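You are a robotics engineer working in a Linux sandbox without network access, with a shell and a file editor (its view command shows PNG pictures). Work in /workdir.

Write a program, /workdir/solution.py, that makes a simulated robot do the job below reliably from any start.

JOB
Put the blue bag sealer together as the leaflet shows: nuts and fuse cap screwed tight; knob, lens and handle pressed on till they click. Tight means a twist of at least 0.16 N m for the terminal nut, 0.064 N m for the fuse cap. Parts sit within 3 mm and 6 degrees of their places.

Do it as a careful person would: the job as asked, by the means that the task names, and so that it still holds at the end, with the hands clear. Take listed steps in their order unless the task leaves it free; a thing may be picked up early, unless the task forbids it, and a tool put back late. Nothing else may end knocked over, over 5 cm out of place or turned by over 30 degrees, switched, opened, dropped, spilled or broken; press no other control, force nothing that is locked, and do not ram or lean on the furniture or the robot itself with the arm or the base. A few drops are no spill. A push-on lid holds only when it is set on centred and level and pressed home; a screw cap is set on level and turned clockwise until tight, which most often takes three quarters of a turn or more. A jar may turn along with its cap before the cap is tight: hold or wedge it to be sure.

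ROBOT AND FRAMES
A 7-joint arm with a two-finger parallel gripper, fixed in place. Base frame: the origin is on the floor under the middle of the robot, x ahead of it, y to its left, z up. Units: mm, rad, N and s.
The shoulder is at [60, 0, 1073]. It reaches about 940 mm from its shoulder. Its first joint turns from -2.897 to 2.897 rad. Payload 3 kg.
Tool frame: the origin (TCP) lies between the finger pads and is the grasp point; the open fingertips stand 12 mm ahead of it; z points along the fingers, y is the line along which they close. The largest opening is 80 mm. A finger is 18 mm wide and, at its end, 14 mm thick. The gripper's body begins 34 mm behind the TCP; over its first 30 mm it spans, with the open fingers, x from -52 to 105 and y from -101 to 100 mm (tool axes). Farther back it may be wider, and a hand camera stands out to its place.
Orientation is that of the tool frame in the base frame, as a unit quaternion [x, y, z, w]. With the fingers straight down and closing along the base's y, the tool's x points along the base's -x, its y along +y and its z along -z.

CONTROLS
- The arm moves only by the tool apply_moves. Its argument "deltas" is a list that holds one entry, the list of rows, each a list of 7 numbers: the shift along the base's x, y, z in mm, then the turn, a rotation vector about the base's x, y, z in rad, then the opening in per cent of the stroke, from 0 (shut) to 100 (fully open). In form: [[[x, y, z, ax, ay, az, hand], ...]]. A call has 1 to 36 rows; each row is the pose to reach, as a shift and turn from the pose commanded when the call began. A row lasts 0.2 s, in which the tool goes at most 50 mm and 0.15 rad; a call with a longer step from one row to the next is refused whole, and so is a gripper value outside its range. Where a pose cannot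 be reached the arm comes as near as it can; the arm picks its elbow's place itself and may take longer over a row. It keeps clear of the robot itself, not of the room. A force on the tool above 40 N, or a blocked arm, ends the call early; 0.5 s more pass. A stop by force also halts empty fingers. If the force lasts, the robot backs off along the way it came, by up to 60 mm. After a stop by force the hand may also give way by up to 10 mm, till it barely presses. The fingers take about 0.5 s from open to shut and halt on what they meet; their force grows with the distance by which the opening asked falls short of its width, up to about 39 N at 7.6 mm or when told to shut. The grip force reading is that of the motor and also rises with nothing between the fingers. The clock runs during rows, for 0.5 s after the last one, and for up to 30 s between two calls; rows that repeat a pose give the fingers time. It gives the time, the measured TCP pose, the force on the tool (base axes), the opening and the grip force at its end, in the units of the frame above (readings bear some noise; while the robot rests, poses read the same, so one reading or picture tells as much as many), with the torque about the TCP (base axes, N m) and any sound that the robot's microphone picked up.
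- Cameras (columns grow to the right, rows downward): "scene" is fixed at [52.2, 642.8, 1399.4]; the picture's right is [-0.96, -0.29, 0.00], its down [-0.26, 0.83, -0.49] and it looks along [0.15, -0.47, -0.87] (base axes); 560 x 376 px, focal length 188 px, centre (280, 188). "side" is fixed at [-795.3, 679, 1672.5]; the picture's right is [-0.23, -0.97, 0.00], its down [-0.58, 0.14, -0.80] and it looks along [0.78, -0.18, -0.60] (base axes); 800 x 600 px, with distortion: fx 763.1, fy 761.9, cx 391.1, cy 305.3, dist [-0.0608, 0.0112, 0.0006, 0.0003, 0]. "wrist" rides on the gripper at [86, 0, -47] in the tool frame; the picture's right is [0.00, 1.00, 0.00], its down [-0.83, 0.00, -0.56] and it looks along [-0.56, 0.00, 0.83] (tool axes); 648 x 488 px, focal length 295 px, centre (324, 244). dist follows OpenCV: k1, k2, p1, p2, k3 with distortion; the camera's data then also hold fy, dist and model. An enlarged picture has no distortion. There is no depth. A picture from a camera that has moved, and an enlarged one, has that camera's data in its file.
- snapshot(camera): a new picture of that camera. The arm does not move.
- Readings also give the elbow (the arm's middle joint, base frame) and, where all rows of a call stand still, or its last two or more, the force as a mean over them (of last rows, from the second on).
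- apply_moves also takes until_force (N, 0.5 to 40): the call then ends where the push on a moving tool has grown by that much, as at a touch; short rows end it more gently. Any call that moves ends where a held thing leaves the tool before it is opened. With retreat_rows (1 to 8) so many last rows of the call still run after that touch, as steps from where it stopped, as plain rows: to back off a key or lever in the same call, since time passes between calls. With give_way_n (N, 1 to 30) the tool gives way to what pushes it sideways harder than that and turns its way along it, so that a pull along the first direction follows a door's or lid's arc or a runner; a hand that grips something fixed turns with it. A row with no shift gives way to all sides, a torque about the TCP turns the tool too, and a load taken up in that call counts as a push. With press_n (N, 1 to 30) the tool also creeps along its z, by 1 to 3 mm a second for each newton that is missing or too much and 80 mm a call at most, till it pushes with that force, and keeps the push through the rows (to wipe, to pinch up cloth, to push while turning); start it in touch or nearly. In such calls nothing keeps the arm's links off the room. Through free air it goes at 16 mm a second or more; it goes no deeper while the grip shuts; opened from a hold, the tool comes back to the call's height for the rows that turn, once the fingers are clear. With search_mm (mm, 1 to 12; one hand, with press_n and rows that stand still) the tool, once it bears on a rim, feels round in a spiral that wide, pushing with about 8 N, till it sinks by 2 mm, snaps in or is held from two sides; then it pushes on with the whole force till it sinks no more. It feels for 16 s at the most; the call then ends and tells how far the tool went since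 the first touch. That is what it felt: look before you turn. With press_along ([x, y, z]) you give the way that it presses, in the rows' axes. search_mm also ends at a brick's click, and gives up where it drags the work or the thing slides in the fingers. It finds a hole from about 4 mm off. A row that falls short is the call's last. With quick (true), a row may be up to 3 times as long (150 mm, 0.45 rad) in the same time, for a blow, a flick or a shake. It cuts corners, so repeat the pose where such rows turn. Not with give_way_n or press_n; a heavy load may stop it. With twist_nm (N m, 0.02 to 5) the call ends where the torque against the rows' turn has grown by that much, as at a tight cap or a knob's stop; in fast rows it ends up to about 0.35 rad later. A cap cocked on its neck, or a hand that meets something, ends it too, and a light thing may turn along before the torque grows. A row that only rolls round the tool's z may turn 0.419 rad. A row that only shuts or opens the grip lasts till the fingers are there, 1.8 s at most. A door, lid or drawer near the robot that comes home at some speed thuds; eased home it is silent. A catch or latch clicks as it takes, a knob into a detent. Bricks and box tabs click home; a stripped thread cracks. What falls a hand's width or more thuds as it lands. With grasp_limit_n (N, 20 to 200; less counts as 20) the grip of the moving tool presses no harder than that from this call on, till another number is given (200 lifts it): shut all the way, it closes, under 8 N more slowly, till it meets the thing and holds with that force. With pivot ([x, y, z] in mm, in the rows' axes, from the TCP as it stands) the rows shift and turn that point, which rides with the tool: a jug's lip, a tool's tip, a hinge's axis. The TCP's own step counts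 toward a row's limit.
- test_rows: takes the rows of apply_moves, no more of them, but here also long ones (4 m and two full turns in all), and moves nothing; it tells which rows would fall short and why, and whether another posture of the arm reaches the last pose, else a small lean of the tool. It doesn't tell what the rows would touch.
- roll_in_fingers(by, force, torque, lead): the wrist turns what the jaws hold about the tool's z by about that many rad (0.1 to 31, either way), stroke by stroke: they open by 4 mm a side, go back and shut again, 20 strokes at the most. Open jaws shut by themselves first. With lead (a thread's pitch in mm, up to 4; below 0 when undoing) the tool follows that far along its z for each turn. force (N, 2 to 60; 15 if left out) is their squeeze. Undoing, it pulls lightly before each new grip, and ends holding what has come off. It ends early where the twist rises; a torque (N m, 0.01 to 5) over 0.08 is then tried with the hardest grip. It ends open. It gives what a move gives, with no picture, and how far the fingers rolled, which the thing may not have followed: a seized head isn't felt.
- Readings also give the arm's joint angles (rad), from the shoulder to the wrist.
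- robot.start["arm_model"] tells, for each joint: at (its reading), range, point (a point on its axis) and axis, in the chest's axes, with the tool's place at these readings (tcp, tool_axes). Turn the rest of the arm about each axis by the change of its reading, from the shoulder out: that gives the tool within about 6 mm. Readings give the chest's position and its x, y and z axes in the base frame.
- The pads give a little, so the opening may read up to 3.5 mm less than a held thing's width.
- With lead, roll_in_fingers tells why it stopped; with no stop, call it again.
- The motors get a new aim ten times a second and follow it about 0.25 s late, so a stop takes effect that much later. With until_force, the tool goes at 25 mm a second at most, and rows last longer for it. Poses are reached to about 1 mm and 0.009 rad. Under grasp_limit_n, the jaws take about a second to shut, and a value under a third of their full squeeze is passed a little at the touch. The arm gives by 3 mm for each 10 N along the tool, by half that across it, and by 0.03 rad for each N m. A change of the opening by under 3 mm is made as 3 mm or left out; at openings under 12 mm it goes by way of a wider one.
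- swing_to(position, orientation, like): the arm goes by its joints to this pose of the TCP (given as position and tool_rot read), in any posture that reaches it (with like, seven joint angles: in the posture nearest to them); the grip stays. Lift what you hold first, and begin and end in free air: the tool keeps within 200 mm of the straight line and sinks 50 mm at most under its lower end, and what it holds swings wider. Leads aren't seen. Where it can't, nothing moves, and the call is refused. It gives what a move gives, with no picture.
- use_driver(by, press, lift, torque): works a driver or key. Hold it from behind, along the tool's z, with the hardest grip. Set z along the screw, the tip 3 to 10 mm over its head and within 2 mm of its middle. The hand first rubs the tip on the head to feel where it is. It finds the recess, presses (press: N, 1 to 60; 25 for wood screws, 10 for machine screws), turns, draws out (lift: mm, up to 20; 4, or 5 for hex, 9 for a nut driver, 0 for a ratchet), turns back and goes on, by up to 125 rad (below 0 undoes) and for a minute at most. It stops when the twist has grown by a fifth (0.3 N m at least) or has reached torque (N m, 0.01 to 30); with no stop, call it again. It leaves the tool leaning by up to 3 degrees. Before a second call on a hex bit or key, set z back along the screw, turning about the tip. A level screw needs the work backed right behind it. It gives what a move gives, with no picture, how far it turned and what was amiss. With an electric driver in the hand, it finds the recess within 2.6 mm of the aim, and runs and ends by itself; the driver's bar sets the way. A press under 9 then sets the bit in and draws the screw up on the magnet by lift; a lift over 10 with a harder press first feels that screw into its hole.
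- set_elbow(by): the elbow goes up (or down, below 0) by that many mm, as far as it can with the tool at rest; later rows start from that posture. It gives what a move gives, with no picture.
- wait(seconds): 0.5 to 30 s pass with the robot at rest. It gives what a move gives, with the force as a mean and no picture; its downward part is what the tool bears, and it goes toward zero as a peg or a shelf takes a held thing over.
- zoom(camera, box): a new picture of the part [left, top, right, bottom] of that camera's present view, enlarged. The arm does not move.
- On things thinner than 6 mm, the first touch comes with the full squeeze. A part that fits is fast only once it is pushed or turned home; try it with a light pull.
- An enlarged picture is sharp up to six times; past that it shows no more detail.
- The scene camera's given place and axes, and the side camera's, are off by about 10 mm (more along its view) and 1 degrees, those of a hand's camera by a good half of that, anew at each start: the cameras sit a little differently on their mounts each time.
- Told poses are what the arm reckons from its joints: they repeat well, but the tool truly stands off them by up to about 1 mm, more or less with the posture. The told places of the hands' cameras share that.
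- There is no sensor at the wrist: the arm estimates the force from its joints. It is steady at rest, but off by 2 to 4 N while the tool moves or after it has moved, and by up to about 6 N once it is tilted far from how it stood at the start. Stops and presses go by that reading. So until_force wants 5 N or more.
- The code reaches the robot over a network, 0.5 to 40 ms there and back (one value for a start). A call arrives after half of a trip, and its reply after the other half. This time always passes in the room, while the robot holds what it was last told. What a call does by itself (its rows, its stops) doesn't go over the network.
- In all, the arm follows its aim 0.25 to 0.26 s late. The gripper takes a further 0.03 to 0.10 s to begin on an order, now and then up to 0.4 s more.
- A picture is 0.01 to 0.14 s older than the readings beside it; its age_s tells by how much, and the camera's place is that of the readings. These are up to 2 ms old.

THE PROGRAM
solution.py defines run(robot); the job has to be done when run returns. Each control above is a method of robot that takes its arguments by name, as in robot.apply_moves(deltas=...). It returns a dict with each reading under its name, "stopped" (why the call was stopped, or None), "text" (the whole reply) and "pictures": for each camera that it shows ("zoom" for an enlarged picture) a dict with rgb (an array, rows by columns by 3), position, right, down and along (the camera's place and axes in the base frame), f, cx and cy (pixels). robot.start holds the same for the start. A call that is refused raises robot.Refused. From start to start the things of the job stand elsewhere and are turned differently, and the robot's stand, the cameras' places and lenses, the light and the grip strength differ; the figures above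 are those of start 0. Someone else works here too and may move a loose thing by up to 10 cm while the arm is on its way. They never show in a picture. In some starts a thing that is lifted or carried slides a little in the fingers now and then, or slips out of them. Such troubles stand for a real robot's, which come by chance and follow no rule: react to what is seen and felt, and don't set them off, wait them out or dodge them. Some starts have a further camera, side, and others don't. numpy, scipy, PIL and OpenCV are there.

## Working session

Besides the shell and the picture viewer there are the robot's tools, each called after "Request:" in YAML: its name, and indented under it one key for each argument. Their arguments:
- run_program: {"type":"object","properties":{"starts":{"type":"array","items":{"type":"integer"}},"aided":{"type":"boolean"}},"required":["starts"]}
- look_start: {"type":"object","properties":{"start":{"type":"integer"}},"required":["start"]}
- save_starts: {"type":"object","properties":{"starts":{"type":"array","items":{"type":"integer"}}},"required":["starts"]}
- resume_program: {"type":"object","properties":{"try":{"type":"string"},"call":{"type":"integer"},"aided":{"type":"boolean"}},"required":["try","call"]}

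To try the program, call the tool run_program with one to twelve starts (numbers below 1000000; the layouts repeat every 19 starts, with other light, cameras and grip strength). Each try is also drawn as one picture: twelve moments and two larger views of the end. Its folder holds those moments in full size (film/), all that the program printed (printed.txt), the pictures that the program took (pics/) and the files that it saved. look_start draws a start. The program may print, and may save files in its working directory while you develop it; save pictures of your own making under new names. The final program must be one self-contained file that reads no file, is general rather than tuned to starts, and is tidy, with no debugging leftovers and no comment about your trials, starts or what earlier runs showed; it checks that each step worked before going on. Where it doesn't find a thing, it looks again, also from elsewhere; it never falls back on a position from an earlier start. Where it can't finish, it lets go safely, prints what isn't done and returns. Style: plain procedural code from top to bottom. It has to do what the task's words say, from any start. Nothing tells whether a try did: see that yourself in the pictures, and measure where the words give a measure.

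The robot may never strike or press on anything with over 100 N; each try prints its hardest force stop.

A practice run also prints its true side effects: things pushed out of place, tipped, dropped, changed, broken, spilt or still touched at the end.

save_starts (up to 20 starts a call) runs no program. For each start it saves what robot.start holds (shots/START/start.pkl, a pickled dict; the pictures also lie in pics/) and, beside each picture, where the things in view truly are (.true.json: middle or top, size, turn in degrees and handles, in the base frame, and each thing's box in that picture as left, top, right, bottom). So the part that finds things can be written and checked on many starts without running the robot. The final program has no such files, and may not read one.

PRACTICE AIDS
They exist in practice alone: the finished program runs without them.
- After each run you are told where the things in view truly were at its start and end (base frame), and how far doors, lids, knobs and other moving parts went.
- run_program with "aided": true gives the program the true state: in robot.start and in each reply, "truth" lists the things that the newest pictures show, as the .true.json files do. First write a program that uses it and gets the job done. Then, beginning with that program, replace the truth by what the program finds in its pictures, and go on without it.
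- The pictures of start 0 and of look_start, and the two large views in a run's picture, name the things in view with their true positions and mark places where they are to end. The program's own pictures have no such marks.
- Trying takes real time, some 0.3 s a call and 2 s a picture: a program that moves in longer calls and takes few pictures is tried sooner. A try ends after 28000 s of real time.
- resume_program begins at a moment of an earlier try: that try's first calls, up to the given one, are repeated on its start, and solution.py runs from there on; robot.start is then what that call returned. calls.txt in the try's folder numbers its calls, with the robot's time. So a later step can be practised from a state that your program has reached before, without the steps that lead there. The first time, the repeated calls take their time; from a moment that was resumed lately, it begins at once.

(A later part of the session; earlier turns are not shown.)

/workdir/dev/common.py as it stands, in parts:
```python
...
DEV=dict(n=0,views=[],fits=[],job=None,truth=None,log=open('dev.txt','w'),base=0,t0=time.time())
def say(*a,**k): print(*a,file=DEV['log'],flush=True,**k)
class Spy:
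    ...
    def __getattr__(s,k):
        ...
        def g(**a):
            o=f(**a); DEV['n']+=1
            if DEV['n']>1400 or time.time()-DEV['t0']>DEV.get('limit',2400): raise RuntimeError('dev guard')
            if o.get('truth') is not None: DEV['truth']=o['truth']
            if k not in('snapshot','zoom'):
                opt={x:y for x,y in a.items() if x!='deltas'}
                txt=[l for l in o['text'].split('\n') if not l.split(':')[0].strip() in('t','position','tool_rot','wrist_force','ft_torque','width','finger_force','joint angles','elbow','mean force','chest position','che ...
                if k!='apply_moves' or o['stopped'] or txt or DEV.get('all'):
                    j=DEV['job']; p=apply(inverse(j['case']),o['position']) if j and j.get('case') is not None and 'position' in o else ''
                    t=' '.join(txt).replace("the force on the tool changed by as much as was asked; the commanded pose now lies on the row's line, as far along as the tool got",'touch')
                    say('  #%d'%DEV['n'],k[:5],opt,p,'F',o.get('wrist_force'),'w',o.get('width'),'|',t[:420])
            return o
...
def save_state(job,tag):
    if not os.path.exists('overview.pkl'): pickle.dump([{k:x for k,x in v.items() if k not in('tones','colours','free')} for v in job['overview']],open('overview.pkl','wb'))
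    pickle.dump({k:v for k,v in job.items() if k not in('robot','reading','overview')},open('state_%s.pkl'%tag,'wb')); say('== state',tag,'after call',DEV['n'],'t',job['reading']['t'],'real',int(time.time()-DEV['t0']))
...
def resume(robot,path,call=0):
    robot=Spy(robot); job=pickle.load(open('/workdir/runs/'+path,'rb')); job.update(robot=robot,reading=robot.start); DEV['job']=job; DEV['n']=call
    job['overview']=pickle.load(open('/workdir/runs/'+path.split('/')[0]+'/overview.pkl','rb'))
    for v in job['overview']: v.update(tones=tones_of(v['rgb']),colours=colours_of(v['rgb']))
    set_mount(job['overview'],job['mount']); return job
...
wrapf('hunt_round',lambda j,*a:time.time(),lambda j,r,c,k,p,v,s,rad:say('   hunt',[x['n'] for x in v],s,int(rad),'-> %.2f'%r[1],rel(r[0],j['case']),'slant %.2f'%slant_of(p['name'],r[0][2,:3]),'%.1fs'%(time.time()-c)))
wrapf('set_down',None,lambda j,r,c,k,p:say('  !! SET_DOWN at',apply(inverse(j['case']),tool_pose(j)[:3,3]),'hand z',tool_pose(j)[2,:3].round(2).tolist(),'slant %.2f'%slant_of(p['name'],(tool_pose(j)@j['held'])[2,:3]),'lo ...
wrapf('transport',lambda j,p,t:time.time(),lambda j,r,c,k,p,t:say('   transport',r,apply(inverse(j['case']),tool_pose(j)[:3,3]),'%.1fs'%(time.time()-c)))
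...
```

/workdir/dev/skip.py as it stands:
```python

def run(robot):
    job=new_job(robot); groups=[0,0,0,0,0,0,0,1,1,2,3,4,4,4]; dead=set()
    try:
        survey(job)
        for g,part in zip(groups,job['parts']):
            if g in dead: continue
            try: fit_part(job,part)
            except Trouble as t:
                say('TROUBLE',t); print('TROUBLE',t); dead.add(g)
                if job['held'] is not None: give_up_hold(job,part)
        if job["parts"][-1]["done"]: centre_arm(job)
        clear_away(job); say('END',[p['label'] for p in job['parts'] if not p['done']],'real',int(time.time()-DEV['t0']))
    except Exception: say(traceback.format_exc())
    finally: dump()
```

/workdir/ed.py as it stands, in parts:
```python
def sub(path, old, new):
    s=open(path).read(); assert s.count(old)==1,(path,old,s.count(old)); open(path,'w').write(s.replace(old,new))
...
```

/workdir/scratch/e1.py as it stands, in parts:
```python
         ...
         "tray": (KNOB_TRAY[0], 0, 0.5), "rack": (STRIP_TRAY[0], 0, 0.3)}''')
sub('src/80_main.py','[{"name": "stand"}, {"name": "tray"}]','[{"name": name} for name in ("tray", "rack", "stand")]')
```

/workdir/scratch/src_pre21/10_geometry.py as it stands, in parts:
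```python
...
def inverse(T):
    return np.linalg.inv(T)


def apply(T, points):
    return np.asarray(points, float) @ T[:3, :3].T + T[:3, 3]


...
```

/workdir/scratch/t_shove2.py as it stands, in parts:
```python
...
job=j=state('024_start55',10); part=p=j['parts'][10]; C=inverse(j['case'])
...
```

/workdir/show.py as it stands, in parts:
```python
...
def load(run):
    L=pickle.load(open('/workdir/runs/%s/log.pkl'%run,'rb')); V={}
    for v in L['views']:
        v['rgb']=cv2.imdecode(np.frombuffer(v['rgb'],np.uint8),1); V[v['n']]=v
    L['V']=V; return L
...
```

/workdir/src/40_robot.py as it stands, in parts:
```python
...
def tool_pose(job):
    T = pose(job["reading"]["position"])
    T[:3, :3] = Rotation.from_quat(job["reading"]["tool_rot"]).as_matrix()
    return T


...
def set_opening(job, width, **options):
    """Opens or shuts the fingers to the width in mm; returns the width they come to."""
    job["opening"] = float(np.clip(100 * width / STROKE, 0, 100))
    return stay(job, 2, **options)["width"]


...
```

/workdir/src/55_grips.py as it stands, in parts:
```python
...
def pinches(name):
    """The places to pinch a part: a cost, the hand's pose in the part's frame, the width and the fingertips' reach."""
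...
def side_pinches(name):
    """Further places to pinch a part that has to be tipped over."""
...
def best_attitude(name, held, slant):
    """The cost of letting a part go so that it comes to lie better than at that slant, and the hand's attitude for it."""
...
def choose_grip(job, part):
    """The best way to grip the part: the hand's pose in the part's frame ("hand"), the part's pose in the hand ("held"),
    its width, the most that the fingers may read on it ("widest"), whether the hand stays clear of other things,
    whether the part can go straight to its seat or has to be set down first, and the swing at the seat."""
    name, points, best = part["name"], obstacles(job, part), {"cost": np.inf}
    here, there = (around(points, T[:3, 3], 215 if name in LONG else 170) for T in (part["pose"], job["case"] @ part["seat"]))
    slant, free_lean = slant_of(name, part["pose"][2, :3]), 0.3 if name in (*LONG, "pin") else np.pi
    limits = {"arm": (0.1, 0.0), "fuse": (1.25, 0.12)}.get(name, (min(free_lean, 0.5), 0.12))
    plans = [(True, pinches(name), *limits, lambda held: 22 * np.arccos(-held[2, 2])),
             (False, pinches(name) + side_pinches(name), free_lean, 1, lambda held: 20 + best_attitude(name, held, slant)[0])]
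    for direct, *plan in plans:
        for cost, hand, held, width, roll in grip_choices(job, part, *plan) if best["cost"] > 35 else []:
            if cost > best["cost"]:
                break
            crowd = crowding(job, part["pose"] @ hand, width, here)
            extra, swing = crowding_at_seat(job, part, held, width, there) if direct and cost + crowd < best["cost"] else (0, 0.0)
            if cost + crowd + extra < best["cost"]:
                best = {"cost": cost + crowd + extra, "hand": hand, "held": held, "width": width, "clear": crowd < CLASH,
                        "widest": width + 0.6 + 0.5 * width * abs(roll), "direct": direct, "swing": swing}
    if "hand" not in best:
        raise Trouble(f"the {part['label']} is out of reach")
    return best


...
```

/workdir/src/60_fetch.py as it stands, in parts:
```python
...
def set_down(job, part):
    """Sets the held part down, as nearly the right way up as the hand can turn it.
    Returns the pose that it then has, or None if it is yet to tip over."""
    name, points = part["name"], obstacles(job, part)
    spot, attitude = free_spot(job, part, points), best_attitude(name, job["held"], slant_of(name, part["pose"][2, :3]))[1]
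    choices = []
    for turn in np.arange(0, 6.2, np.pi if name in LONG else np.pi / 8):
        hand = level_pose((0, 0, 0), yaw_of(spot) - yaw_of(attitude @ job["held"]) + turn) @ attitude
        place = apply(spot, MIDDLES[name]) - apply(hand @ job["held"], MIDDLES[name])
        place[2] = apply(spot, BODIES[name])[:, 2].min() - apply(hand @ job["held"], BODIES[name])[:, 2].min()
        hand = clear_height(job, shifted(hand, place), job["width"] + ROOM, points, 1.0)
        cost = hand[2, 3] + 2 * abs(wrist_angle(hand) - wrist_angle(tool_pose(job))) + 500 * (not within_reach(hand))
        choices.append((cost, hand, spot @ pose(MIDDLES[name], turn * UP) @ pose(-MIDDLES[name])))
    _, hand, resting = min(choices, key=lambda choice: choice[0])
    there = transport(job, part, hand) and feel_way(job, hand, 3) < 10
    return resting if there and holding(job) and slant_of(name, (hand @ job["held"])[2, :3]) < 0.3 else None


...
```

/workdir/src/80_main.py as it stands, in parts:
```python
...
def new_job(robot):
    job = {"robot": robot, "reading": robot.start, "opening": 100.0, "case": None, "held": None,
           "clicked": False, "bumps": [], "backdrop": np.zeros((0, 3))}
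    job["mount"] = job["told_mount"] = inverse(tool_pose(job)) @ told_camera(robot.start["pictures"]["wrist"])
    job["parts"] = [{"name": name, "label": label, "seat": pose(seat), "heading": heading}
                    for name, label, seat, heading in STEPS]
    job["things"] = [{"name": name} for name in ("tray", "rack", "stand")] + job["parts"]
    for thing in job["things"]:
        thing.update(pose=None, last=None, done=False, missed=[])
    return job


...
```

```bash
cd /workdir && cat src/36_hunting.py; cat rep.py
```

```text
# ---------------------------------------------------------------- finding a part that may lie any way up

MAP_CELL = 3.0
MAP_LOW, MAP_HIGH = np.array([-800.0, -450.0]), np.array([800.0, 350.0])

# How high and how far back a part can lie, in the case's frame.
HIGHEST, FARTHEST = 125.0, 150.0

# The ways a part can come to rest: its turn, and after how many half turns about the vertical it looks the same.
FLAT, ON_SIDE, ON_BACK, ON_END = (0, 0, 0), (np.pi / 2, 0, 0), (np.pi, 0, 0), (0, np.pi / 2, 0)
ROUND_RESTS = [(FLAT, 0), (ON_END, 2), (ON_BACK, 0)]
RESTS = {
    "bar": [(FLAT, 1), (ON_SIDE, 1)], "rail": [(FLAT, 1), (ON_SIDE, 1)], "element": [(FLAT, 1)],
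    "cover": [(FLAT, 1), (ON_SIDE, 2), (ON_BACK, 1)], "fuse": [(FLAT, 0), (ON_END, 1)],
    "nut": ROUND_RESTS, "cap": ROUND_RESTS, "knob": ROUND_RESTS, "lens": ROUND_RESTS,
    "arm": [(FLAT, 2), (ON_SIDE, 2), ((-np.pi / 2, 0, 0), 2)], "pin": [((0, 0, -np.pi / 2), 2), (ON_SIDE, 0)],
    "handle": [(FLAT, 1), (ON_SIDE, 2), (ON_BACK, 1), (ON_END, 2)],
}


def height_map(points, radius):
    """The greatest height of the points (in the case's frame) within the radius of each cell."""
    points = points[((points[:, :2] > MAP_LOW) & (points[:, :2] < MAP_HIGH)).all(axis=1)]
    columns, rows = np.round((points[:, :2] - MAP_LOW) / MAP_CELL).astype(int).T
    heights = np.zeros(((MAP_HIGH - MAP_LOW) / MAP_CELL).astype(int)[::-1] + 2, np.float32)
    np.maximum.at(heights, (rows, columns), points[:, 2])
    size = 2 * max(1, round(radius / MAP_CELL)) + 1
    return cv2.dilate(heights, cv2.getStructuringElement(cv2.MORPH_ELLIPSE, (size, size)))


def height_at(heights, spots):
    return sample(heights, np.round((spots - MAP_LOW) / MAP_CELL))


def resting_poses(name, rest, yaw, spots, heights):
    """The part's poses with its middle over each of the spots, as it lies on the two highest things under it."""
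    body = apply(pose(turn=rest), BODIES[name] - MIDDLES[name])
    half = body[:, 0].max()
    stations = np.linspace(4 - half, half - 4, 2 * int(np.ceil(half / 10))) * (half > 15)
    underside = [body[np.abs(body[:, 0] - station) < 5 + 10 * (half < 15), 2].min() for station in stations]
    needed = height_at(heights, spots[:, None] + np.outer(stations, (np.cos(yaw), np.sin(yaw)))) - underside
    left, right = grid_of(*np.split(np.arange(len(stations)), 2)).T
    slopes = (needed[:, right] - needed[:, left]) / np.maximum(stations[right] - stations[left], 1)
    levels = needed[:, left] - slopes * stations[left]
    slope = np.take_along_axis(slopes, levels.argmax(axis=1)[:, None], axis=1)
    poses = np.tile(np.eye(4), (len(spots), 1, 1))
    pitched = Rotation.from_rotvec(-np.arctan(slope) * (0, 1, 0)).as_matrix()
    poses[:, :3, :3] = level_pose((0, 0, 0), yaw)[:3, :3] @ pitched @ pose(turn=rest)[:3, :3]
    poses[:, :3, 3] = np.c_[spots, levels.max(axis=1)] - poses[:, :3, :3] @ MIDDLES[name]
    return poses


def rough_scores(name, poses, views, fields, inner):
    """How well each of many like poses has edges where the part has its outline, and its colour inside."""
    edges, colour, weight = 0.0, 0.0, 0.5
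    for view, (field, likely) in zip(views, fields):
        eye = apply(inverse(poses[len(poses) // 2]), view["camera"][:3, 3])
        points, ways, _ = outline(SHAPES[name], eye, 3.0)
        shown = np.flatnonzero(~hidden(SHAPES[name], points, eye, -0.12))
        shown = shown[np.linspace(0, len(shown) - 1, min(len(shown), 40)).astype(int)]
        local = (inverse(view["camera"]) @ poses).astype(np.float32).transpose(1, 0, 2).reshape(-1, 4)
        points = np.c_[np.vstack([points[shown], inner]), np.ones(len(shown) + len(inner))]
        x, y, z = (local @ np.float32(points.T)).reshape(4, len(poses), -1)[:3]
        dx, dy, dz = (local[:, :3] @ np.float32(ways[shown].T)).reshape(4, len(poses), -1)[:3]
        x, y, count = x / np.maximum(z, 1), y / np.maximum(z, 1), len(shown)
        dx, dy = dx - x[:, :count] * dz, dy - y[:, :count] * dz
        columns, rows = (np.float32(view["f"]) * ray + np.float32(centre) for ray, centre in zip((x, y), view["centre"]))
        found = cv2.remap(field, columns[:, :count], rows[:, :count], cv2.INTER_NEAREST)
        along = (found[..., 0] * (dy * dy - dx * dx) - 2 * found[..., 1] * dx * dy) / (dx * dx + dy * dy + 1e-3)
        edges, weight = edges + along.mean(axis=1), weight + found[..., 2].mean(axis=1)
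        colour = colour + cv2.remap(likely, columns[:, count:], rows[:, count:], cv2.INTER_NEAREST).mean(axis=1)
    return edges / weight * np.clip(colour / weight / 0.3, 0.1, 1.0)


def likely_rests(name, views, frame, points, centre, radius):
    """The resting poses round the centre (in the frame) that suit the views best, each of them different."""
    cell, inner, found, fields = 4.0 if name in LONG else 2.5, inner_points(name, 12), [], []
    for view in views:
        scale = view["f"] / np.linalg.norm(view["camera"][:3, 3] - apply(frame, (*centre, 0)))
        field = np.dstack([edge_field(view["tones"], max(1.0, 0.6 * cell * scale)), np.ones_like(view["free"])])
        free = np.float32(view["free"] > 0)
        fields.append((np.float32(field) * free[..., None], likeness(view["colours"], name) * free))
    for rest, period in RESTS[name]:
        half, width, _ = apply(pose(turn=rest), BODIES[name] - MIDDLES[name]).max(axis=0)
        heights = height_map(apply(inverse(frame), points), 3 if name in ("element", "pin") else min(half, width) - 4)
        along, across = (step * np.arange(-(radius // step), radius // step + 1) for step in (max(cell, half / 12), cell))
        grid = grid_of(along, across)
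        grid = grid[np.hypot(*grid.T) <= radius]
        for yaw in np.arange(0, period * np.pi + 1e-6, min(0.3, cell / half)):
            poses = resting_poses(name, rest, yaw, centre + grid @ level_pose((0, 0, 0), -yaw)[:2, :2], heights)
            poses = frame @ poses[(poses[:, 1, 3] < FARTHEST) & (poses[:, 2, 3] < HIGHEST) & (np.abs(poses[:, 2, 0]) < 0.5 + abs(rest[1]))]
            scores = rough_scores(name, poses, views, fields, inner) if len(poses) else np.zeros(0)
            found += [(scores[best], poses[best], rest) for best in np.argsort(-scores)[:3 if period else 30]]
    chosen = []
    for _, T, rest in sorted(found, key=lambda candidate: -candidate[0]):
        middle = apply(T, MIDDLES[name])
        alike = [other for other, its_rest in chosen if its_rest == rest
                 and np.linalg.norm(apply(other, MIDDLES[name]) - middle) < (25 if name in LONG else 8)]
        if all((T[:3, :3] * other[:3, :3]).sum() < 2.9 for other in alike) and len(alike) < 3 and len(chosen) < 16:
            chosen.append((T, rest))
    return [T for T, _ in chosen]


def overlap_share(name, T, others):
    """How much of the part would lie inside the other things (pairs of shape and pose)."""
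    inside = np.zeros(1, bool)
    for shape, place in others:
        points = apply(inverse(place) @ T, inner_points(name, 60))
        inside = inside | hidden(shape, points, points + 1e-3, -0.3)
    return inside.mean()


def settle(name, guess, views, screens):
    """Like pin_down, for a part that may be propped up on something."""
    T, sure = pin_down(name, guess, views, (4, 4, 4), 0.04 if name in LONG else 0.15, screens)
    pitch, roll = (0.03, 0.2) if name in LONG else (0.25, 0.25)
    tilts = grid_of(roll * np.arange(-2, 3), pitch * np.arange(-2, 3), [0])
    frame = level_pose(apply(T, MIDDLES[name]), yaw_of(guess) if abs(guess[2, 0]) < 0.9 else 0)
    propped = scan(SHAPES[name], T, views, (4, 4, 6), 2.0, tilts, screens, frame)
    propped, better = pin_down(name, propped, views, (0, 0, 0), 0.0, screens)
    return (propped, better - 0.06) if better - 0.06 > sure else (T, sure)


def hunt(name, views, frame, points, others, centre, radius, doubts=()):
    """The best pose for the part round the centre, lying on the points and clear of the others; and how sure that is."""
    found = []
    for guess in likely_rests(name, views, frame, points, centre, radius):
        found.append(pin_down(name, guess, views, (4, 4, 4), 0.04 if name in LONG else 0.15, others))

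    def merit(candidate):
        T, sure = candidate
        sure -= sum(doubt for place, doubt in doubts if np.linalg.norm(T[:2, 3] - place[:2]) < 12)
        return T, sure - overlap_share(name, T, others)

    found = sorted(map(merit, found), key=lambda candidate: -candidate[1])[:4]
    found += [merit(settle(name, T, views, others)) for T, _ in found]
    return max(found, key=lambda candidate: candidate[1], default=(frame, 0.0))
import sys,re,glob
# usage: rep.py RUN  -> only the unusual lines of each start
for d in sorted(glob.glob('/workdir/runs/%s_start*'%sys.argv[1]),key=lambda d:int(d.split('start')[-1])):
    try: L=open(d+'/dev.txt').read().split('\n')
    except: print(d,'no log'); continue
    print('=====',d.split('/')[-1]); head=None; out=[]; show=0
    for l in L:
        if l.startswith('## '): head=l[3:]; continue
        odd=re.search(r'!!|False|left the|passed its limit|out of reach|TROUBLE|END|Error|blocked|thud|crack|TURN|NUDGE',l) and 'case#' not in l and 'grip False' not in l or (show and ('TRUE' in l or 'found' in l))
        m=re.match(r'\s+held#\d+ True \S+ \S+ \[([^\]]*)\] \[([^\]]*)\]',l)
        if m and (max(abs(float(x)) for x in m[1].split())>2.2 or max(abs(float(x)) for x in m[2].split())>40): odd=True
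        if 'grip False' in l: odd=True
        if 'LOOK_FOR ' in l or 'INSPECT' in l and 'False' in l: show=1
        elif 'TRUE' not in l and 'found' not in l and 'spotted' not in l and 'case#' not in l and 'search' not in l: show=0
        if odd:
            l=re.sub(r'\s+',' ',l).replace('; the commanded pose is now the measured one','').replace("{'until_force': 8.0}",'uf')
            out.append((head,l[:125]))
    last=None; n=0; cap=int(sys.argv[2]) if len(sys.argv)>2 else 7
    for h,l in out:
        if h!=last: n=0; print(' ##',h); last=h
        n+=1
        if n<=cap or 'END' in l or 'TROUBLE' in l: print('  ',l)
```

```bash
cd /workdir && nproc && cat > /tmp/e.py <<'EOF'
from ed import *
sub('dev/common.py',"DEV['n']>1400","DEV['n']>DEV.get('calls',1400)")
sub('src/55_grips.py','''    plans = [(True, pinches(name), *limits, lambda held: 22 * np.arccos(-held[2, 2])),
             (False, pinches(name) + side_pinches(name), free_lean, 1, lambda held: 20 + best_attitude(name, held, slant)[0])]''',
'''    detour = 20 + 8 * part["set_downs"]
    plans = [(True, pinches(name), *limits, lambda held: 22 * np.arccos(-held[2, 2])),
             (False, pinches(name) + side_pinches(name), free_lean, 1, lambda held: detour + best_attitude(name, held, slant)[0])]''')
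sub('src/80_main.py','done=False, missed=[])','done=False, missed=[], set_downs=0)')
sub('src/60_fetch.py','''    _, hand, resting = min(choices, key=lambda choice: choice[0])
''','''    _, hand, resting = min(choices, key=lambda choice: choice[0])
    part["set_downs"] += 1
''')
sub('dev/common.py',"    job['overview']=pickle.load(","    for t in job['things']: t.setdefault('set_downs',0)\n    job['overview']=pickle.load(")
EOF
./py /tmp/e.py; cat > dev/drop.py <<'EOF'

# forced drops: opens the fingers part way along the first carry of a part
DEV.update(calls=2200,limit=3300,dropped=[],rng=None)
DROP_P=dict(bar=.5,element=.8,nut=.3,cover=.8,rail=.4,fuse=.7,cap=.7,knob=.7,lens=.7,arm=.7,pin=.7,handle=.7)
_transport=transport; _follow=follow
def transport(job,part,target):
    global follow
    if DEV['rng'] is None: DEV['rng']=np.random.default_rng(int(abs(job['mount'][:3,3]).sum()*1e4))
    if part['label'] in DEV['dropped'] or not part['direct']: return _transport(job,part,target)
    DEV['dropped'].append(part['label']); frac=DEV['rng'].uniform(.1,.95)
    if DEV['rng'].uniform()>DROP_P[part['name']]: return _transport(job,part,target)
    def cut(job,poses,**k):
        n=max(1,int(frac*(len(poses)-2)))
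        if not _follow(job,poses[:n],**k): return False
        job['opening']=min(100,(job['width']+14)/.8); _follow(job,poses[n:n+2])
        set_opening(job,0); say('  !! DROP',part['label'],'at',apply(inverse(job['case']),tool_pose(job)[:3,3]),'call',DEV['n']); save_state(job,'d%d'%len(DEV['dropped'])); return False
    follow=cut
    try: return _transport(job,part,target)
    finally: follow=_follow
EOF
./build.sh dev/common.py dev/skip.py dev/drop.py
```

```text
2
```

Request:
run_program:
  starts: [106,107,108,109,110,111]
  aided: true

```text
start 106: the program ran to its end; ended at 1934 s after 778 calls; force stops 0; side effects: none; picture: runs/028_start106/film.png
truly, at the start (base frame, mm): blue sealer case middle [388.0, 399.0, 757.0], turned -41.0 degrees; insulating bar middle [65.0, 555.0, 718.0], turned -38.0 degrees; heating element middle [91.0, 588.0, 715.0], turned -38.0 degrees; clamp rail middle [145.0, 657.0, 718.0], turned -38.0 degrees; clamp rail middle [170.0, 688.0, 718.0], turned -38.0 degrees; strip cover middle [118.0, 622.0, 719.0], turned -38.0 degrees; ceramic fuse middle [559.0, 67.0, 722.0], turned -44.0 degrees; blue pressure arm middle [319.0, 302.0, 724.0], turned -42.0 degrees; hinge pin middle [647.0, 155.0, 720.0], turned -44.0 degrees; terminal nut middle [535.0, 203.0, 712.0], turned -83.0 degrees; terminal nut middle [509.0, 109.0, 712.0], turned -44.0 degrees; fuse cap middle [552.0, 127.0, 719.0], turned 29.0 degrees; timer knob middle [573.0, 169.0, 714.0], turned -125.0 degrees; lamp lens middle [621.0, 89.0, 713.0], turned -67.0 degrees; arm handle middle [579.0, 233.0, 716.0], turned -44.0 degrees; strip tray middle [117.0, 621.0, 708.0], turned -38.0 degrees
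truly, at the end (base frame, mm): blue sealer case middle [388.0, 398.0, 757.0], turned -41.0 degrees; insulating bar middle [422.0, 384.0, 766.0], turned -41.0 degrees; heating element middle [422.0, 383.0, 771.0], turned -41.0 degrees; clamp rail middle [436.0, 399.0, 766.0], turned -41.0 degrees; clamp rail middle [407.0, 367.0, 766.0], turned -42.0 degrees; strip cover middle [422.0, 383.0, 768.0], turned 139.0 degrees; ceramic fuse middle [319.0, 410.0, 778.0], turned -72.0 degrees; blue pressure arm middle [395.0, 407.0, 795.0], turned -41.0 degrees; hinge pin middle [356.0, 309.0, 708.0], turned -9.0 degrees; terminal nut middle [504.0, 311.0, 778.0], turned -141.0 degrees; terminal nut middle [339.0, 456.0, 778.0], turned -101.0 degrees; fuse cap middle [319.0, 410.0, 784.0], turned -1.0 degrees; timer knob middle [491.0, 252.0, 714.0], turned -132.0 degrees; lamp lens middle [450.0, 295.0, 771.0], turned -169.0 degrees; arm handle middle [579.0, 233.0, 716.0], turned -44.0 degrees; knob tray middle [566.0, 159.0, 712.0], turned -44.0 degrees
TROUBLE the timer knob is out of reach
TROUBLE the hinge pin does not sit right

start 107: the program ran to its end; ended at 3158 s after 1822 calls; force stops 0; side effects: none; picture: runs/028_start107/film.png
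truly, at the start (base frame, mm): blue sealer case middle [483.0, 497.0, 757.0], turned -48.0 degrees; insulating bar middle [132.0, 641.0, 718.0], turned -47.0 degrees; heating element middle [162.0, 669.0, 715.0], turned -47.0 degrees; clamp rail middle [227.0, 729.0, 718.0], turned -47.0 degrees; clamp rail middle [256.0, 756.0, 718.0], turned -47.0 degrees; strip cover middle [194.0, 699.0, 719.0], turned -47.0 degrees; ceramic fuse middle [654.0, 127.0, 722.0], turned -47.0 degrees; blue pressure arm middle [416.0, 407.0, 724.0], turned 137.0 degrees; hinge pin middle [746.0, 211.0, 720.0], turned -47.0 degrees; terminal nut middle [675.0, 214.0, 712.0], turned 4.0 degrees; terminal nut middle [593.0, 222.0, 712.0], turned -37.0 degrees; fuse cap middle [709.0, 137.0, 719.0], turned 141.0 degrees; timer knob middle [602.0, 281.0, 714.0], turned 78.0 degrees; lamp lens middle [674.0, 100.0, 713.0], turned 122.0 degrees; arm handle middle [682.0, 291.0, 716.0], turned -47.0 degrees; serving spoon middle [590.0, 734.0, 982.0], turned 86.0 degrees
truly, at the end (base frame, mm): blue sealer case middle [482.0, 495.0, 757.0], turned -47.0 degrees; insulating bar middle [515.0, 477.0, 766.0], turned -48.0 degrees; heating element middle [515.0, 477.0, 771.0], turned -47.0 degrees; clamp rail middle [227.0, 730.0, 718.0], turned -47.0 degrees; clamp rail middle [531.0, 492.0, 766.0], turned -47.0 degrees; strip cover middle [488.0, 459.0, 777.0], turned 126.0 degrees; blue pressure arm middle [492.0, 504.0, 795.0], turned -47.0 degrees; hinge pin middle [395.0, 410.0, 708.0], turned -33.0 degrees; terminal nut middle [440.0, 559.0, 778.0], turned -52.0 degrees; terminal nut middle [589.0, 397.0, 778.0], turned -95.0 degrees; fuse cap middle [415.0, 515.0, 784.0], turned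 170.0 degrees; timer knob middle [479.0, 445.0, 773.0], turned -12.0 degrees; lamp lens middle [533.0, 386.0, 771.0], turned 78.0 degrees; arm handle middle [683.0, 291.0, 716.0], turned -47.0 degrees; strip tray middle [193.0, 698.0, 708.0], turned -47.0 degrees; crumpled film bag middle [329.0, 919.0, 710.0], its own corners [[338.0, 852.0, 710.0], [393.0, 896.0, 711.0], [323.0, 982.0, 709.0], [269.0, 938.0, 709.0]], 100% lying open
TROUBLE the front clamp rail does not sit right
TROUBLE the hinge pin is out of reach

start 108: the program ran to its end; ended at 2147 s after 896 calls; force stops 0; side effects: none; picture: runs/028_start108/film.png
truly, at the start (base frame, mm): blue sealer case middle [417.0, 418.0, 757.0], turned -43.0 degrees; insulating bar middle [70.0, 543.0, 718.0], turned -48.0 degrees; heating element middle [102.0, 571.0, 715.0], turned -48.0 degrees; clamp rail middle [167.0, 630.0, 718.0], turned -48.0 degrees; clamp rail middle [197.0, 656.0, 718.0], turned -48.0 degrees; strip cover middle [135.0, 600.0, 719.0], turned -48.0 degrees; ceramic fuse middle [579.0, 50.0, 722.0], turned -50.0 degrees; blue pressure arm middle [347.0, 319.0, 724.0], turned 126.0 degrees; hinge pin middle [674.0, 130.0, 720.0], turned -50.0 degrees; terminal nut middle [494.0, 142.0, 712.0], turned -50.0 degrees; terminal nut middle [513.0, 104.0, 712.0], turned 91.0 degrees; fuse cap middle [562.0, 166.0, 719.0], turned -20.0 degrees; timer knob middle [605.0, 129.0, 714.0], turned -74.0 degrees; lamp lens middle [627.0, 68.0, 713.0], turned -135.0 degrees; arm handle middle [614.0, 213.0, 716.0], turned -50.0 degrees; serving spoon middle [519.0, 663.0, 982.0], turned 86.0 degrees
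truly, at the end (base frame, mm): blue sealer case middle [416.0, 417.0, 757.0], turned -43.0 degrees; insulating bar middle [450.0, 401.0, 766.0], turned -43.0 degrees; heating element middle [449.0, 402.0, 771.0], turned -43.0 degrees; clamp rail middle [167.0, 630.0, 718.0], turned -48.0 degrees; clamp rail middle [197.0, 656.0, 718.0], turned -48.0 degrees; strip cover middle [135.0, 600.0, 719.0], turned 131.0 degrees; ceramic fuse middle [348.0, 432.0, 778.0], turned -54.0 degrees; blue pressure arm middle [287.0, 332.0, 749.0], turned -133.0 degrees; hinge pin middle [674.0, 130.0, 720.0], turned -50.0 degrees; terminal nut middle [530.0, 327.0, 778.0], turned -117.0 degrees; terminal nut middle [370.0, 477.0, 778.0], turned 50.0 degrees; fuse cap middle [502.0, 240.0, 715.0], turned -29.0 degrees; timer knob middle [417.0, 367.0, 773.0], turned -73.0 degrees; lamp lens middle [476.0, 312.0, 771.0], turned 164.0 degrees; arm handle middle [614.0, 213.0, 716.0], turned -50.0 degrees; strip tray middle [133.0, 599.0, 708.0], turned -48.0 degrees
TROUBLE the strip cover does not sit right
TROUBLE the fuse cap is out of reach
TROUBLE the pressure arm is not in sight

start 109: the program ran to its end; ended at 4039 s after 571 calls; force stops 0; side effects: none; picture: runs/028_start109/film.png
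truly, at the start (base frame, mm): blue sealer case middle [499.0, 491.0, 757.0], turned -46.0 degrees; insulating bar middle [142.0, 664.0, 718.0], turned -45.0 degrees; heating element middle [172.0, 694.0, 715.0], turned -45.0 degrees; clamp rail middle [234.0, 756.0, 718.0], turned -45.0 degrees; clamp rail middle [263.0, 784.0, 718.0], turned -45.0 degrees; strip cover middle [203.0, 725.0, 719.0], turned -45.0 degrees; ceramic fuse middle [705.0, 162.0, 722.0], turned -42.0 degrees; blue pressure arm middle [398.0, 423.0, 724.0], turned -39.0 degrees; hinge pin middle [788.0, 255.0, 720.0], turned -42.0 degrees; terminal nut middle [588.0, 233.0, 712.0], turned 63.0 degrees; terminal nut middle [711.0, 252.0, 712.0], turned -96.0 degrees; fuse cap middle [620.0, 263.0, 719.0], turned 22.0 degrees; timer knob middle [659.0, 300.0, 714.0], turned -27.0 degrees; lamp lens middle [658.0, 160.0, 713.0], turned 11.0 degrees; arm handle middle [717.0, 328.0, 716.0], turned -42.0 degrees
truly, at the end (base frame, mm): blue sealer case middle [497.0, 490.0, 757.0], turned -47.0 degrees; insulating bar middle [529.0, 473.0, 766.0], turned -47.0 degrees; heating element middle [529.0, 473.0, 771.0], turned 133.0 degrees; clamp rail middle [234.0, 756.0, 718.0], turned -45.0 degrees; clamp rail middle [263.0, 784.0, 718.0], turned -45.0 degrees; strip cover middle [203.0, 725.0, 719.0], turned -45.0 degrees; ceramic fuse middle [705.0, 162.0, 722.0], turned -42.0 degrees; blue pressure arm middle [398.0, 423.0, 724.0], turned -39.0 degrees; hinge pin middle [788.0, 255.0, 720.0], turned -42.0 degrees; terminal nut middle [605.0, 393.0, 778.0], turned -157.0 degrees; terminal nut middle [454.0, 553.0, 778.0], turned -162.0 degrees; fuse cap middle [620.0, 263.0, 719.0],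 turned 22.0 degrees; timer knob middle [666.0, 304.0, 714.0], turned -22.0 degrees; lamp lens middle [658.0, 160.0, 713.0], turned 11.0 degrees; arm handle middle [721.0, 332.0, 716.0], turned -46.0 degrees; knob tray middle [707.0, 254.0, 712.0], turned -42.0 degrees

start 110: the program ran to its end; ended at 1530 s after 649 calls; force stops 0; side effects: none; picture: runs/028_start110/film.png
truly, at the start (base frame, mm): blue sealer case middle [393.0, 467.0, 757.0], turned -51.0 degrees; insulating bar middle [61.0, 637.0, 718.0], turned -48.0 degrees; heating element middle [93.0, 665.0, 715.0], turned -48.0 degrees; clamp rail middle [158.0, 723.0, 718.0], turned -48.0 degrees; clamp rail middle [188.0, 750.0, 718.0], turned -48.0 degrees; strip cover middle [126.0, 694.0, 719.0], turned -48.0 degrees; ceramic fuse middle [610.0, 112.0, 722.0], turned -37.0 degrees; blue pressure arm middle [278.0, 401.0, 724.0], turned -41.0 degrees; hinge pin middle [686.0, 211.0, 720.0], turned -37.0 degrees; terminal nut middle [529.0, 245.0, 712.0], turned 105.0 degrees; terminal nut middle [649.0, 161.0, 712.0], turned 136.0 degrees; fuse cap middle [600.0, 334.0, 719.0], turned 48.0 degrees; timer knob middle [570.0, 191.0, 714.0], turned 141.0 degrees; lamp lens middle [601.0, 143.0, 713.0], turned 61.0 degrees; arm handle middle [638.0, 253.0, 716.0], turned -41.0 degrees; icing crumb middle [450.0, 747.0, 943.0], turned -45.0 degrees
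truly, at the end (base frame, mm): blue sealer case middle [392.0, 466.0, 757.0], turned -51.0 degrees; insulating bar middle [423.0, 446.0, 766.0], turned -51.0 degrees; heating element middle [326.0, 511.0, 763.0], turned -50.0 degrees; clamp rail middle [158.0, 723.0, 718.0], turned -48.0 degrees; clamp rail middle [188.0, 750.0, 718.0], turned -48.0 degrees; strip cover middle [126.0, 694.0, 719.0], turned -48.0 degrees; blue pressure arm middle [402.0, 474.0, 794.0], turned -51.0 degrees; hinge pin middle [686.0, 211.0, 720.0], turned -37.0 degrees; terminal nut middle [529.0, 245.0, 712.0], turned 105.0 degrees; terminal nut middle [608.0, 200.0, 712.0], turned 136.0 degrees; fuse cap middle [326.0, 490.0, 784.0], turned -86.0 degrees; timer knob middle [386.0, 417.0, 773.0], turned 140.0 degrees; lamp lens middle [437.0, 355.0, 771.0], turned -30.0 degrees; arm handle middle [638.0, 252.0, 716.0], turned -40.0 degrees; strip tray middle [124.0, 693.0, 708.0], turned -48.0 degrees; crumpled film bag middle [258.0, 919.0, 710.0], its own corners [[267.0, 852.0, 710.0], [321.0, 896.0, 711.0], [252.0, 982.0, 709.0], [198.0, 938.0, 709.0]], 100% lying open
TROUBLE the heating element does not sit right
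TROUBLE the hinge pin is out of reach

start 111: the program ran to its end; ended at 2087 s after 1063 calls; force stops 0; side effects: none; picture: runs/028_start111/film.png
truly, at the start (base frame, mm): blue sealer case middle [736.0, 37.0, 757.0], turned -91.0 degrees; insulating bar middle [589.0, 418.0, 718.0], turned -97.0 degrees; heating element middle [631.0, 413.0, 715.0], turned -97.0 degrees; clamp rail middle [718.0, 403.0, 718.0], turned -97.0 degrees; clamp rail middle [757.0, 398.0, 718.0], turned -97.0 degrees; strip cover middle [674.0, 408.0, 719.0], turned -97.0 degrees; ceramic fuse middle [608.0, -339.0, 722.0], turned -87.0 degrees; blue pressure arm middle [589.0, 73.0, 724.0], turned -92.0 degrees; hinge pin middle [733.0, -333.0, 720.0], turned -87.0 degrees; terminal nut middle [649.0, -291.0, 712.0], turned 20.0 degrees; terminal nut middle [623.0, -159.0, 708.0], turned -157.0 degrees; fuse cap middle [673.0, -230.0, 719.0], turned 6.0 degrees; timer knob middle [745.0, -290.0, 714.0], turned -177.0 degrees; lamp lens middle [579.0, -299.0, 713.0], turned 123.0 degrees; arm handle middle [735.0, -230.0, 716.0], turned -87.0 degrees
truly, at the end (base frame, mm): blue sealer case middle [735.0, 38.0, 757.0], turned -91.0 degrees; insulating bar middle [746.0, 3.0, 766.0], turned -92.0 degrees; heating element middle [746.0, 3.0, 771.0], turned -91.0 degrees; clamp rail middle [718.0, 403.0, 718.0], turned -97.0 degrees; clamp rail middle [758.0, 398.0, 718.0], turned -97.0 degrees; strip cover middle [675.0, 407.0, 719.0], turned -97.0 degrees; ceramic fuse middle [700.0, 99.0, 778.0], turned -106.0 degrees; blue pressure arm middle [747.0, 37.0, 795.0], turned -91.0 degrees; hinge pin middle [534.0, -72.0, 707.0], turned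 73.0 degrees; terminal nut middle [749.0, 113.0, 778.0], turned -34.0 degrees; terminal nut middle [743.0, -107.0, 778.0], turned 87.0 degrees; fuse cap middle [700.0, 99.0, 784.0], turned -32.0 degrees; timer knob middle [698.0, 4.0, 773.0], turned 108.0 degrees; lamp lens middle [696.0, -76.0, 771.0], turned 108.0 degrees; arm handle middle [735.0, -230.0, 716.0], turned -87.0 degrees; bag sealer leaflet middle [937.0, -180.0, 841.0], turned -91.0 degrees
TROUBLE the strip cover does not sit right
TROUBLE the hinge pin is out of reach
```

```bash
cd /workdir && cat > drops.py <<'EOF'
import sys,re,glob
# usage: drops.py RUN -> one short story per part that had trouble
for d in sorted(glob.glob('/workdir/runs/%s_start*'%sys.argv[1]),key=lambda d:int(d.split('start')[-1])):
    L=open(d+'/dev.txt').read().split('\n'); print('=====',d.split('/')[-1]); parts=[]
    for l in L:
        if l.startswith('## '): parts.append([l[3:]])
        elif parts: parts[-1].append(l)
    for P in parts:
        if not any('!! DROP' in l or 'left the' in l or 'TROUBLE' in l or 'guard' in l for l in P): continue
        s=[]; want=False
        for l in P:
            l=re.sub(r'\s+',' ',l).strip()
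            if '!! DROP' in l: s.append('DROP@'+re.search(r'\[(.*)\]',l)[1].strip())
            elif 'left the' in l: s.append('SLIP')
            elif l.startswith('found'): s.append('found'+re.sub(r'(\d)\.\d*',r'\1',l[5:])); want=True
            elif l.startswith('TRUE') and want: s.append('(T'+re.sub(r'(\d)\.\d*',r'\1',l[l.index('[')-1:])+')')
            elif l.startswith('grip '): s.append('g+' if 'True' in l[:10] else 'g-'); want=False
            elif 'SET_DOWN' in l: s.append('down%s'%re.search(r'slant (\S+)',l)[1])
            elif 'SHOVE' in l: s.append('shove'+('+' if 'True' in l else '-'))
            elif 'look#' in l and 'False' in l: s.append('gone')
            elif l.startswith('set_on'): s.append('on+' if 'True' in l else 'on-')
            elif l.startswith('INSPECT'): s.append('I+' if 'True' in l else 'I-'); want=False
            elif 'TROUBLE' in l or 'guard' in l: s.append('**'+l[-22:])
            elif l.startswith('choice'): want=False
        print(' ',P[0][:14],'|',' '.join(s)[:int(sys.argv[2]) if len(sys.argv)>2 else 420])
EOF
./py drops.py 028 330
```

```text
===== 028_start106
  insulating bar | g+ DROP@-158. -50.3 112.1 found [-210 -68 13 ] [ 52 1 -115] (T [-210 -69 16] yaw -7 tilt 0 [13 21]) g+ on+ I+
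  heating elemen | g+ DROP@-39.5 -5. 128.4 found [-74 -11 96] [ -483 18 -3091] (T [-74 -11 96] yaw 0 tilt 18 [ 60 133]) g+ on+ I+
  strip cover | g+ DROP@42.1 10.8 102. I- found [-3 8 72] [560 56 22] (T [-3 5 75] yaw 2 tilt 33 [60 93]) g+ on+ I+
  timer knob | g+ DROP@151.1 -42.5 94.5 found [181 -41 13] [ 33 -1571 35] (T [173 -41 12] yaw -91 tilt 90 [-2 27]) gone g- found [165 -41 13 ] [2218 -5 2217] (T [173 -42 12] yaw -91 tilt 90 [-2 27]) gone g- found [180 -41 11] [ 54 -1390 68] (T [173 -41 12] yaw -91 tilt 90 [-2 27]) gone g- found [234 42 -7] [-1007 -997 -1337] (T [173 -41 11] ya
  lamp lens | g+ DROP@134.6 -40.8 95.1 I- found [153 -42 59] [0 0 0] (T [153 -43 67] yaw -103 tilt 0 [60 75]) g+ on+
  pressure arm | g+ DROP@32.8 -64.6 152.7 found [ -1 -92 -0] [ 1 0 -105] (T [ -1 -92 22] yaw -6 tilt 0 [ 0 45]) g+ down0.01 g+ on+ I+
  hinge pin | g+ DROP@72.5 -65. 136.5 found [ 54 -107 9 ] [-71 -30 833] (T [ 34 -87 6] yaw 32 tilt 85 [-8 20]) shove- g- shove- g- shove- g- shove- g- shove- g- shove- g- shove- g- shove- g- shove- g- **pin does not sit right
===== 028_start107
  insulating bar | g+ DROP@-237.1 -132. 57.6 found [-277 -136 12] [ 1 -4 26] (T [-278 -136 17] yaw 1 tilt 0 [12 21]) g+ on+ I+
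  heating elemen | g+ DROP@-45. -26.6 128.8 found [-97 -32 72] [-279 45 3116] (T [-97 -32 73] yaw -1 tilt 11 [51 95]) g+ on+ I+
  strip cover | g+ DROP@-195.5 -47.9 94.8 found [-233 -79 5] [ -14 2 2958] (T [-234 -81 17] yaw -10 tilt 179 [12 23]) g+ on+ I- g- g- g+ on+ I- g+ on+ I- g+ on+ I+
  front clamp ra | g+ on- down0.03 g+ on- down0.02 g+ on- down0.01 g+ on- down0.02 g+ on- down0.01 g+ on- down0.01 g+ on- down0.02 g+ on- down0.01 g+ on- down0.01 g+ on- down0.02 **ail does not sit right
  fuse | g+ DROP@-30.4 -42.7 112. I- found [-14 -44 60] [0 0 0] (T [-14 -43 76] yaw -27 tilt 0 [60 92]) g+ on+ I+
  fuse cap | g+ DROP@102.7 -50.3 102.4 found [ 82 -64 26] [-3141 0 0] (T [ 82 -63 13] yaw 135 tilt 180 [ 0 27]) g+ down1.89 found [399 -72 14] [-2218 -4 -2218] (T [413 -71 15] yaw -89 tilt 89 [-1 31]) g+ down0.09 g+ on+ I+
  lamp lens | g+ DROP@339. -102.8 42.6 found [ 365 -109 2] [0 0 0] (T [ 365 -109 10] yaw 152 tilt 0 [ 4 19]) g+ on+
  hinge pin | g+ DROP@-9. -70.9 131.3 found [-482 33 1] [ 2 -273 -3099] (T [ 3 -121 6] yaw 14 tilt 85 [-7 19]) **ge pin is out of reach
===== 028_start108
  insulating bar | g+ DROP@-217.7 -110.4 72.2 found [-261 -114 13] [ -4 -1 3090] (T [-262 -114 16] yaw -3 tilt 0 [13 21]) g+ on+ I+
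  heating elemen | g+ DROP@47.6 5.4 118.4 I- found [ 3 2 67] [ -3 0 3134] (T [ 4 2 69 ] yaw -1 tilt 0 [68 69]) g+ SLIP on- I+
  strip cover | g+ DROP@-191.1 -39.4 112.8 found [-231 -88 5] [ -12 3 2702] (T [-233 -90 17 ] yaw -25 tilt 179 [12 23]) g+ on+ I- g+ on+ I- g+ on+ I- g+ on+ I- g- g+ down0.00 g+ on- down0.00 g+ on- down0.01 g+ on- down0.01 **ver does not sit right
  fuse | g+ DROP@299.9 -140.5 58.2 found [ 320 -147 3] [0 0 0] (T [ 320 -147 20] yaw 14 tilt 0 [ 4 36]) g+ on+ I+
  fuse cap | g+ DROP@178.5 -71.9 79.9 found [223 0 -0] [2212 -17 2212] (T [185 -72 13] yaw 14 tilt 0 [ 0 27]) **se cap is out of reach
  pressure arm | g+ down0.01 g+ DROP@-22.6 -158.3 132.3 **re arm is not in sight
===== 028_start109
  heating elemen | g+ DROP@-72. -23.5 129. found [-127 -28 60] [ 0 1 67] (T [-126 -27 61] yaw 4 tilt 0 [60 61]) g+ on+ I+
  terminal nut b | g+ DROP@203.9 -5.8 82.6 found [222 -8 14] [2211 -21 2211] (T [ 248 -114 10] yaw 109 tilt 0 [ 4 17]) (T [229 -8 15 ] yaw -92 tilt 90 [-1 31]) shove- g- shove- g- shove- g+ down0.09 g+ on+ I+
  terminal nut a | g+ DROP@199.8 -57.2 80.9 found [172 -63 -2] [0 0 0] (T [171 -63 5] yaw 96 tilt 180 [ 0 13]) (T [-74 12 76] yaw -117 tilt 0 [69 82]) g+ on+ I- g+ I- g+ I+ g+ I- g+ I+ g+ I+ g+ I+ g+ I+ g+ **timeError('dev guard') **untimeError: dev guard
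===== 028_start110
  heating elemen | g+ DROP@-23.2 -15.2 128.2 found [-76 -22 60] [ 0 0 -3128] (T [-76 -23 60] yaw 1 tilt 7 [59 63]) g- g- g- g- g- g- g- g- g- **ent does not sit right
  fuse | g+ DROP@259.3 -50.5 62. found [282 -50 2] [0 0 0] (T [282 -50 19] yaw 6 tilt 0 [ 4 36]) g+ on+ I+
  fuse cap | g+ DROP@139.5 39.7 103.1 found [242 136 32] [-2011 -1969 -428] (T [242 141 22 ] yaw -86 tilt 157 [ 5 40]) g+ down2.09 found [238 0 13] [-2057 -317 -2057] (T [251 4 14] yaw 108 tilt 90 [ 2 29]) g+ down0.32 found [226 64 13] [1585 -912 1583] (T [233 52 14] yaw 210 tilt 90 [-1 31]) g+ down0.51 found [237 79 13] [ 1456 -1027 1454] (
  timer knob | g+ DROP@255.9 -39.1 41.8 found [281 -39 15] [2151 -143 2151] (T [288 -40 15] yaw -98 tilt 90 [ 2 31]) g+ down0.18 g+ on+
  lamp lens | g+ DROP@254.9 -41.4 44.3 found [280 -40 1] [0 0 0] (T [281 -40 10] yaw 99 tilt 0 [ 4 19]) g+ on+
  pressure arm | g+ down0.02 g+ DROP@21.2 -92.3 101.1 found [ 0 -99 -0] [ 1 0 -8] (T [ 0 -100 21] yaw 0 tilt 0 [ 0 45]) g+ down0.01 g+ on+ I+
  hinge pin | found [-483 39 -0] [ 4 194 3129] (T [383 66 16] yaw 14 tilt 90 [ 8 28]) **ge pin is out of reach
===== 028_start111
  insulating bar | g+ DROP@-271.9 -129. 62.2 found [-321 -135 12] [ -7 0 3065] (T [-322 -135 17] yaw -4 tilt 0 [12 21]) g+ on+ I+
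  terminal nut a | g+ DROP@148.3 2.5 104.7 I- found [151 -4 63] [ 498 -460 1597] (T [-75 11 75] yaw 56 tilt 0 [69 82]) (T [151 -7 69] yaw 210 tilt 38 [55 84]) g+ on+ I- g+ I+
  strip cover | g+ DROP@-73.6 -17.6 130.7 found [-142 -121 20] [ -13 -2005 -2300] (T [-142 -117 21] yaw 4 tilt 91 [ 0 42]) g+ SLIP found [-149 -111 21] [1581 125 12] (T [-149 -116 21] yaw 5 tilt 91 [ 0 42]) g+ down1.15 found [-304 -107 5] [ 0 -11 -22] (T [-305 -110 17] yaw -1 tilt 179 [11 23]) g- g+ on- down0.02 g+ on- down0.02 g+ on- down0.02 
  fuse cap | g+ DROP@206.5 -53.1 84.4 found [224 -52 15] [-2191 -64 -2192] (T [238 -51 15] yaw 94 tilt 89 [ 3 27]) g+ down0.31 found [266 -56 5] [0 0 0] (T [265 -56 17] yaw 91 tilt 0 [ 4 31]) g+ on+ I+
  lamp lens | g+ DROP@309.8 -132.6 37.9 found [ 329 -141 4] [0 0 0] (T [ 328 -140 11] yaw 214 tilt 0 [ 4 19]) g+ on+
  hinge pin | g+ DROP@94.5 -56.8 134.9 found [266 60 -5] [ 82 91 1683] (T [ 114 -197 4] yaw 164 tilt 82 [-11 21]) **ge pin is out of reach
```

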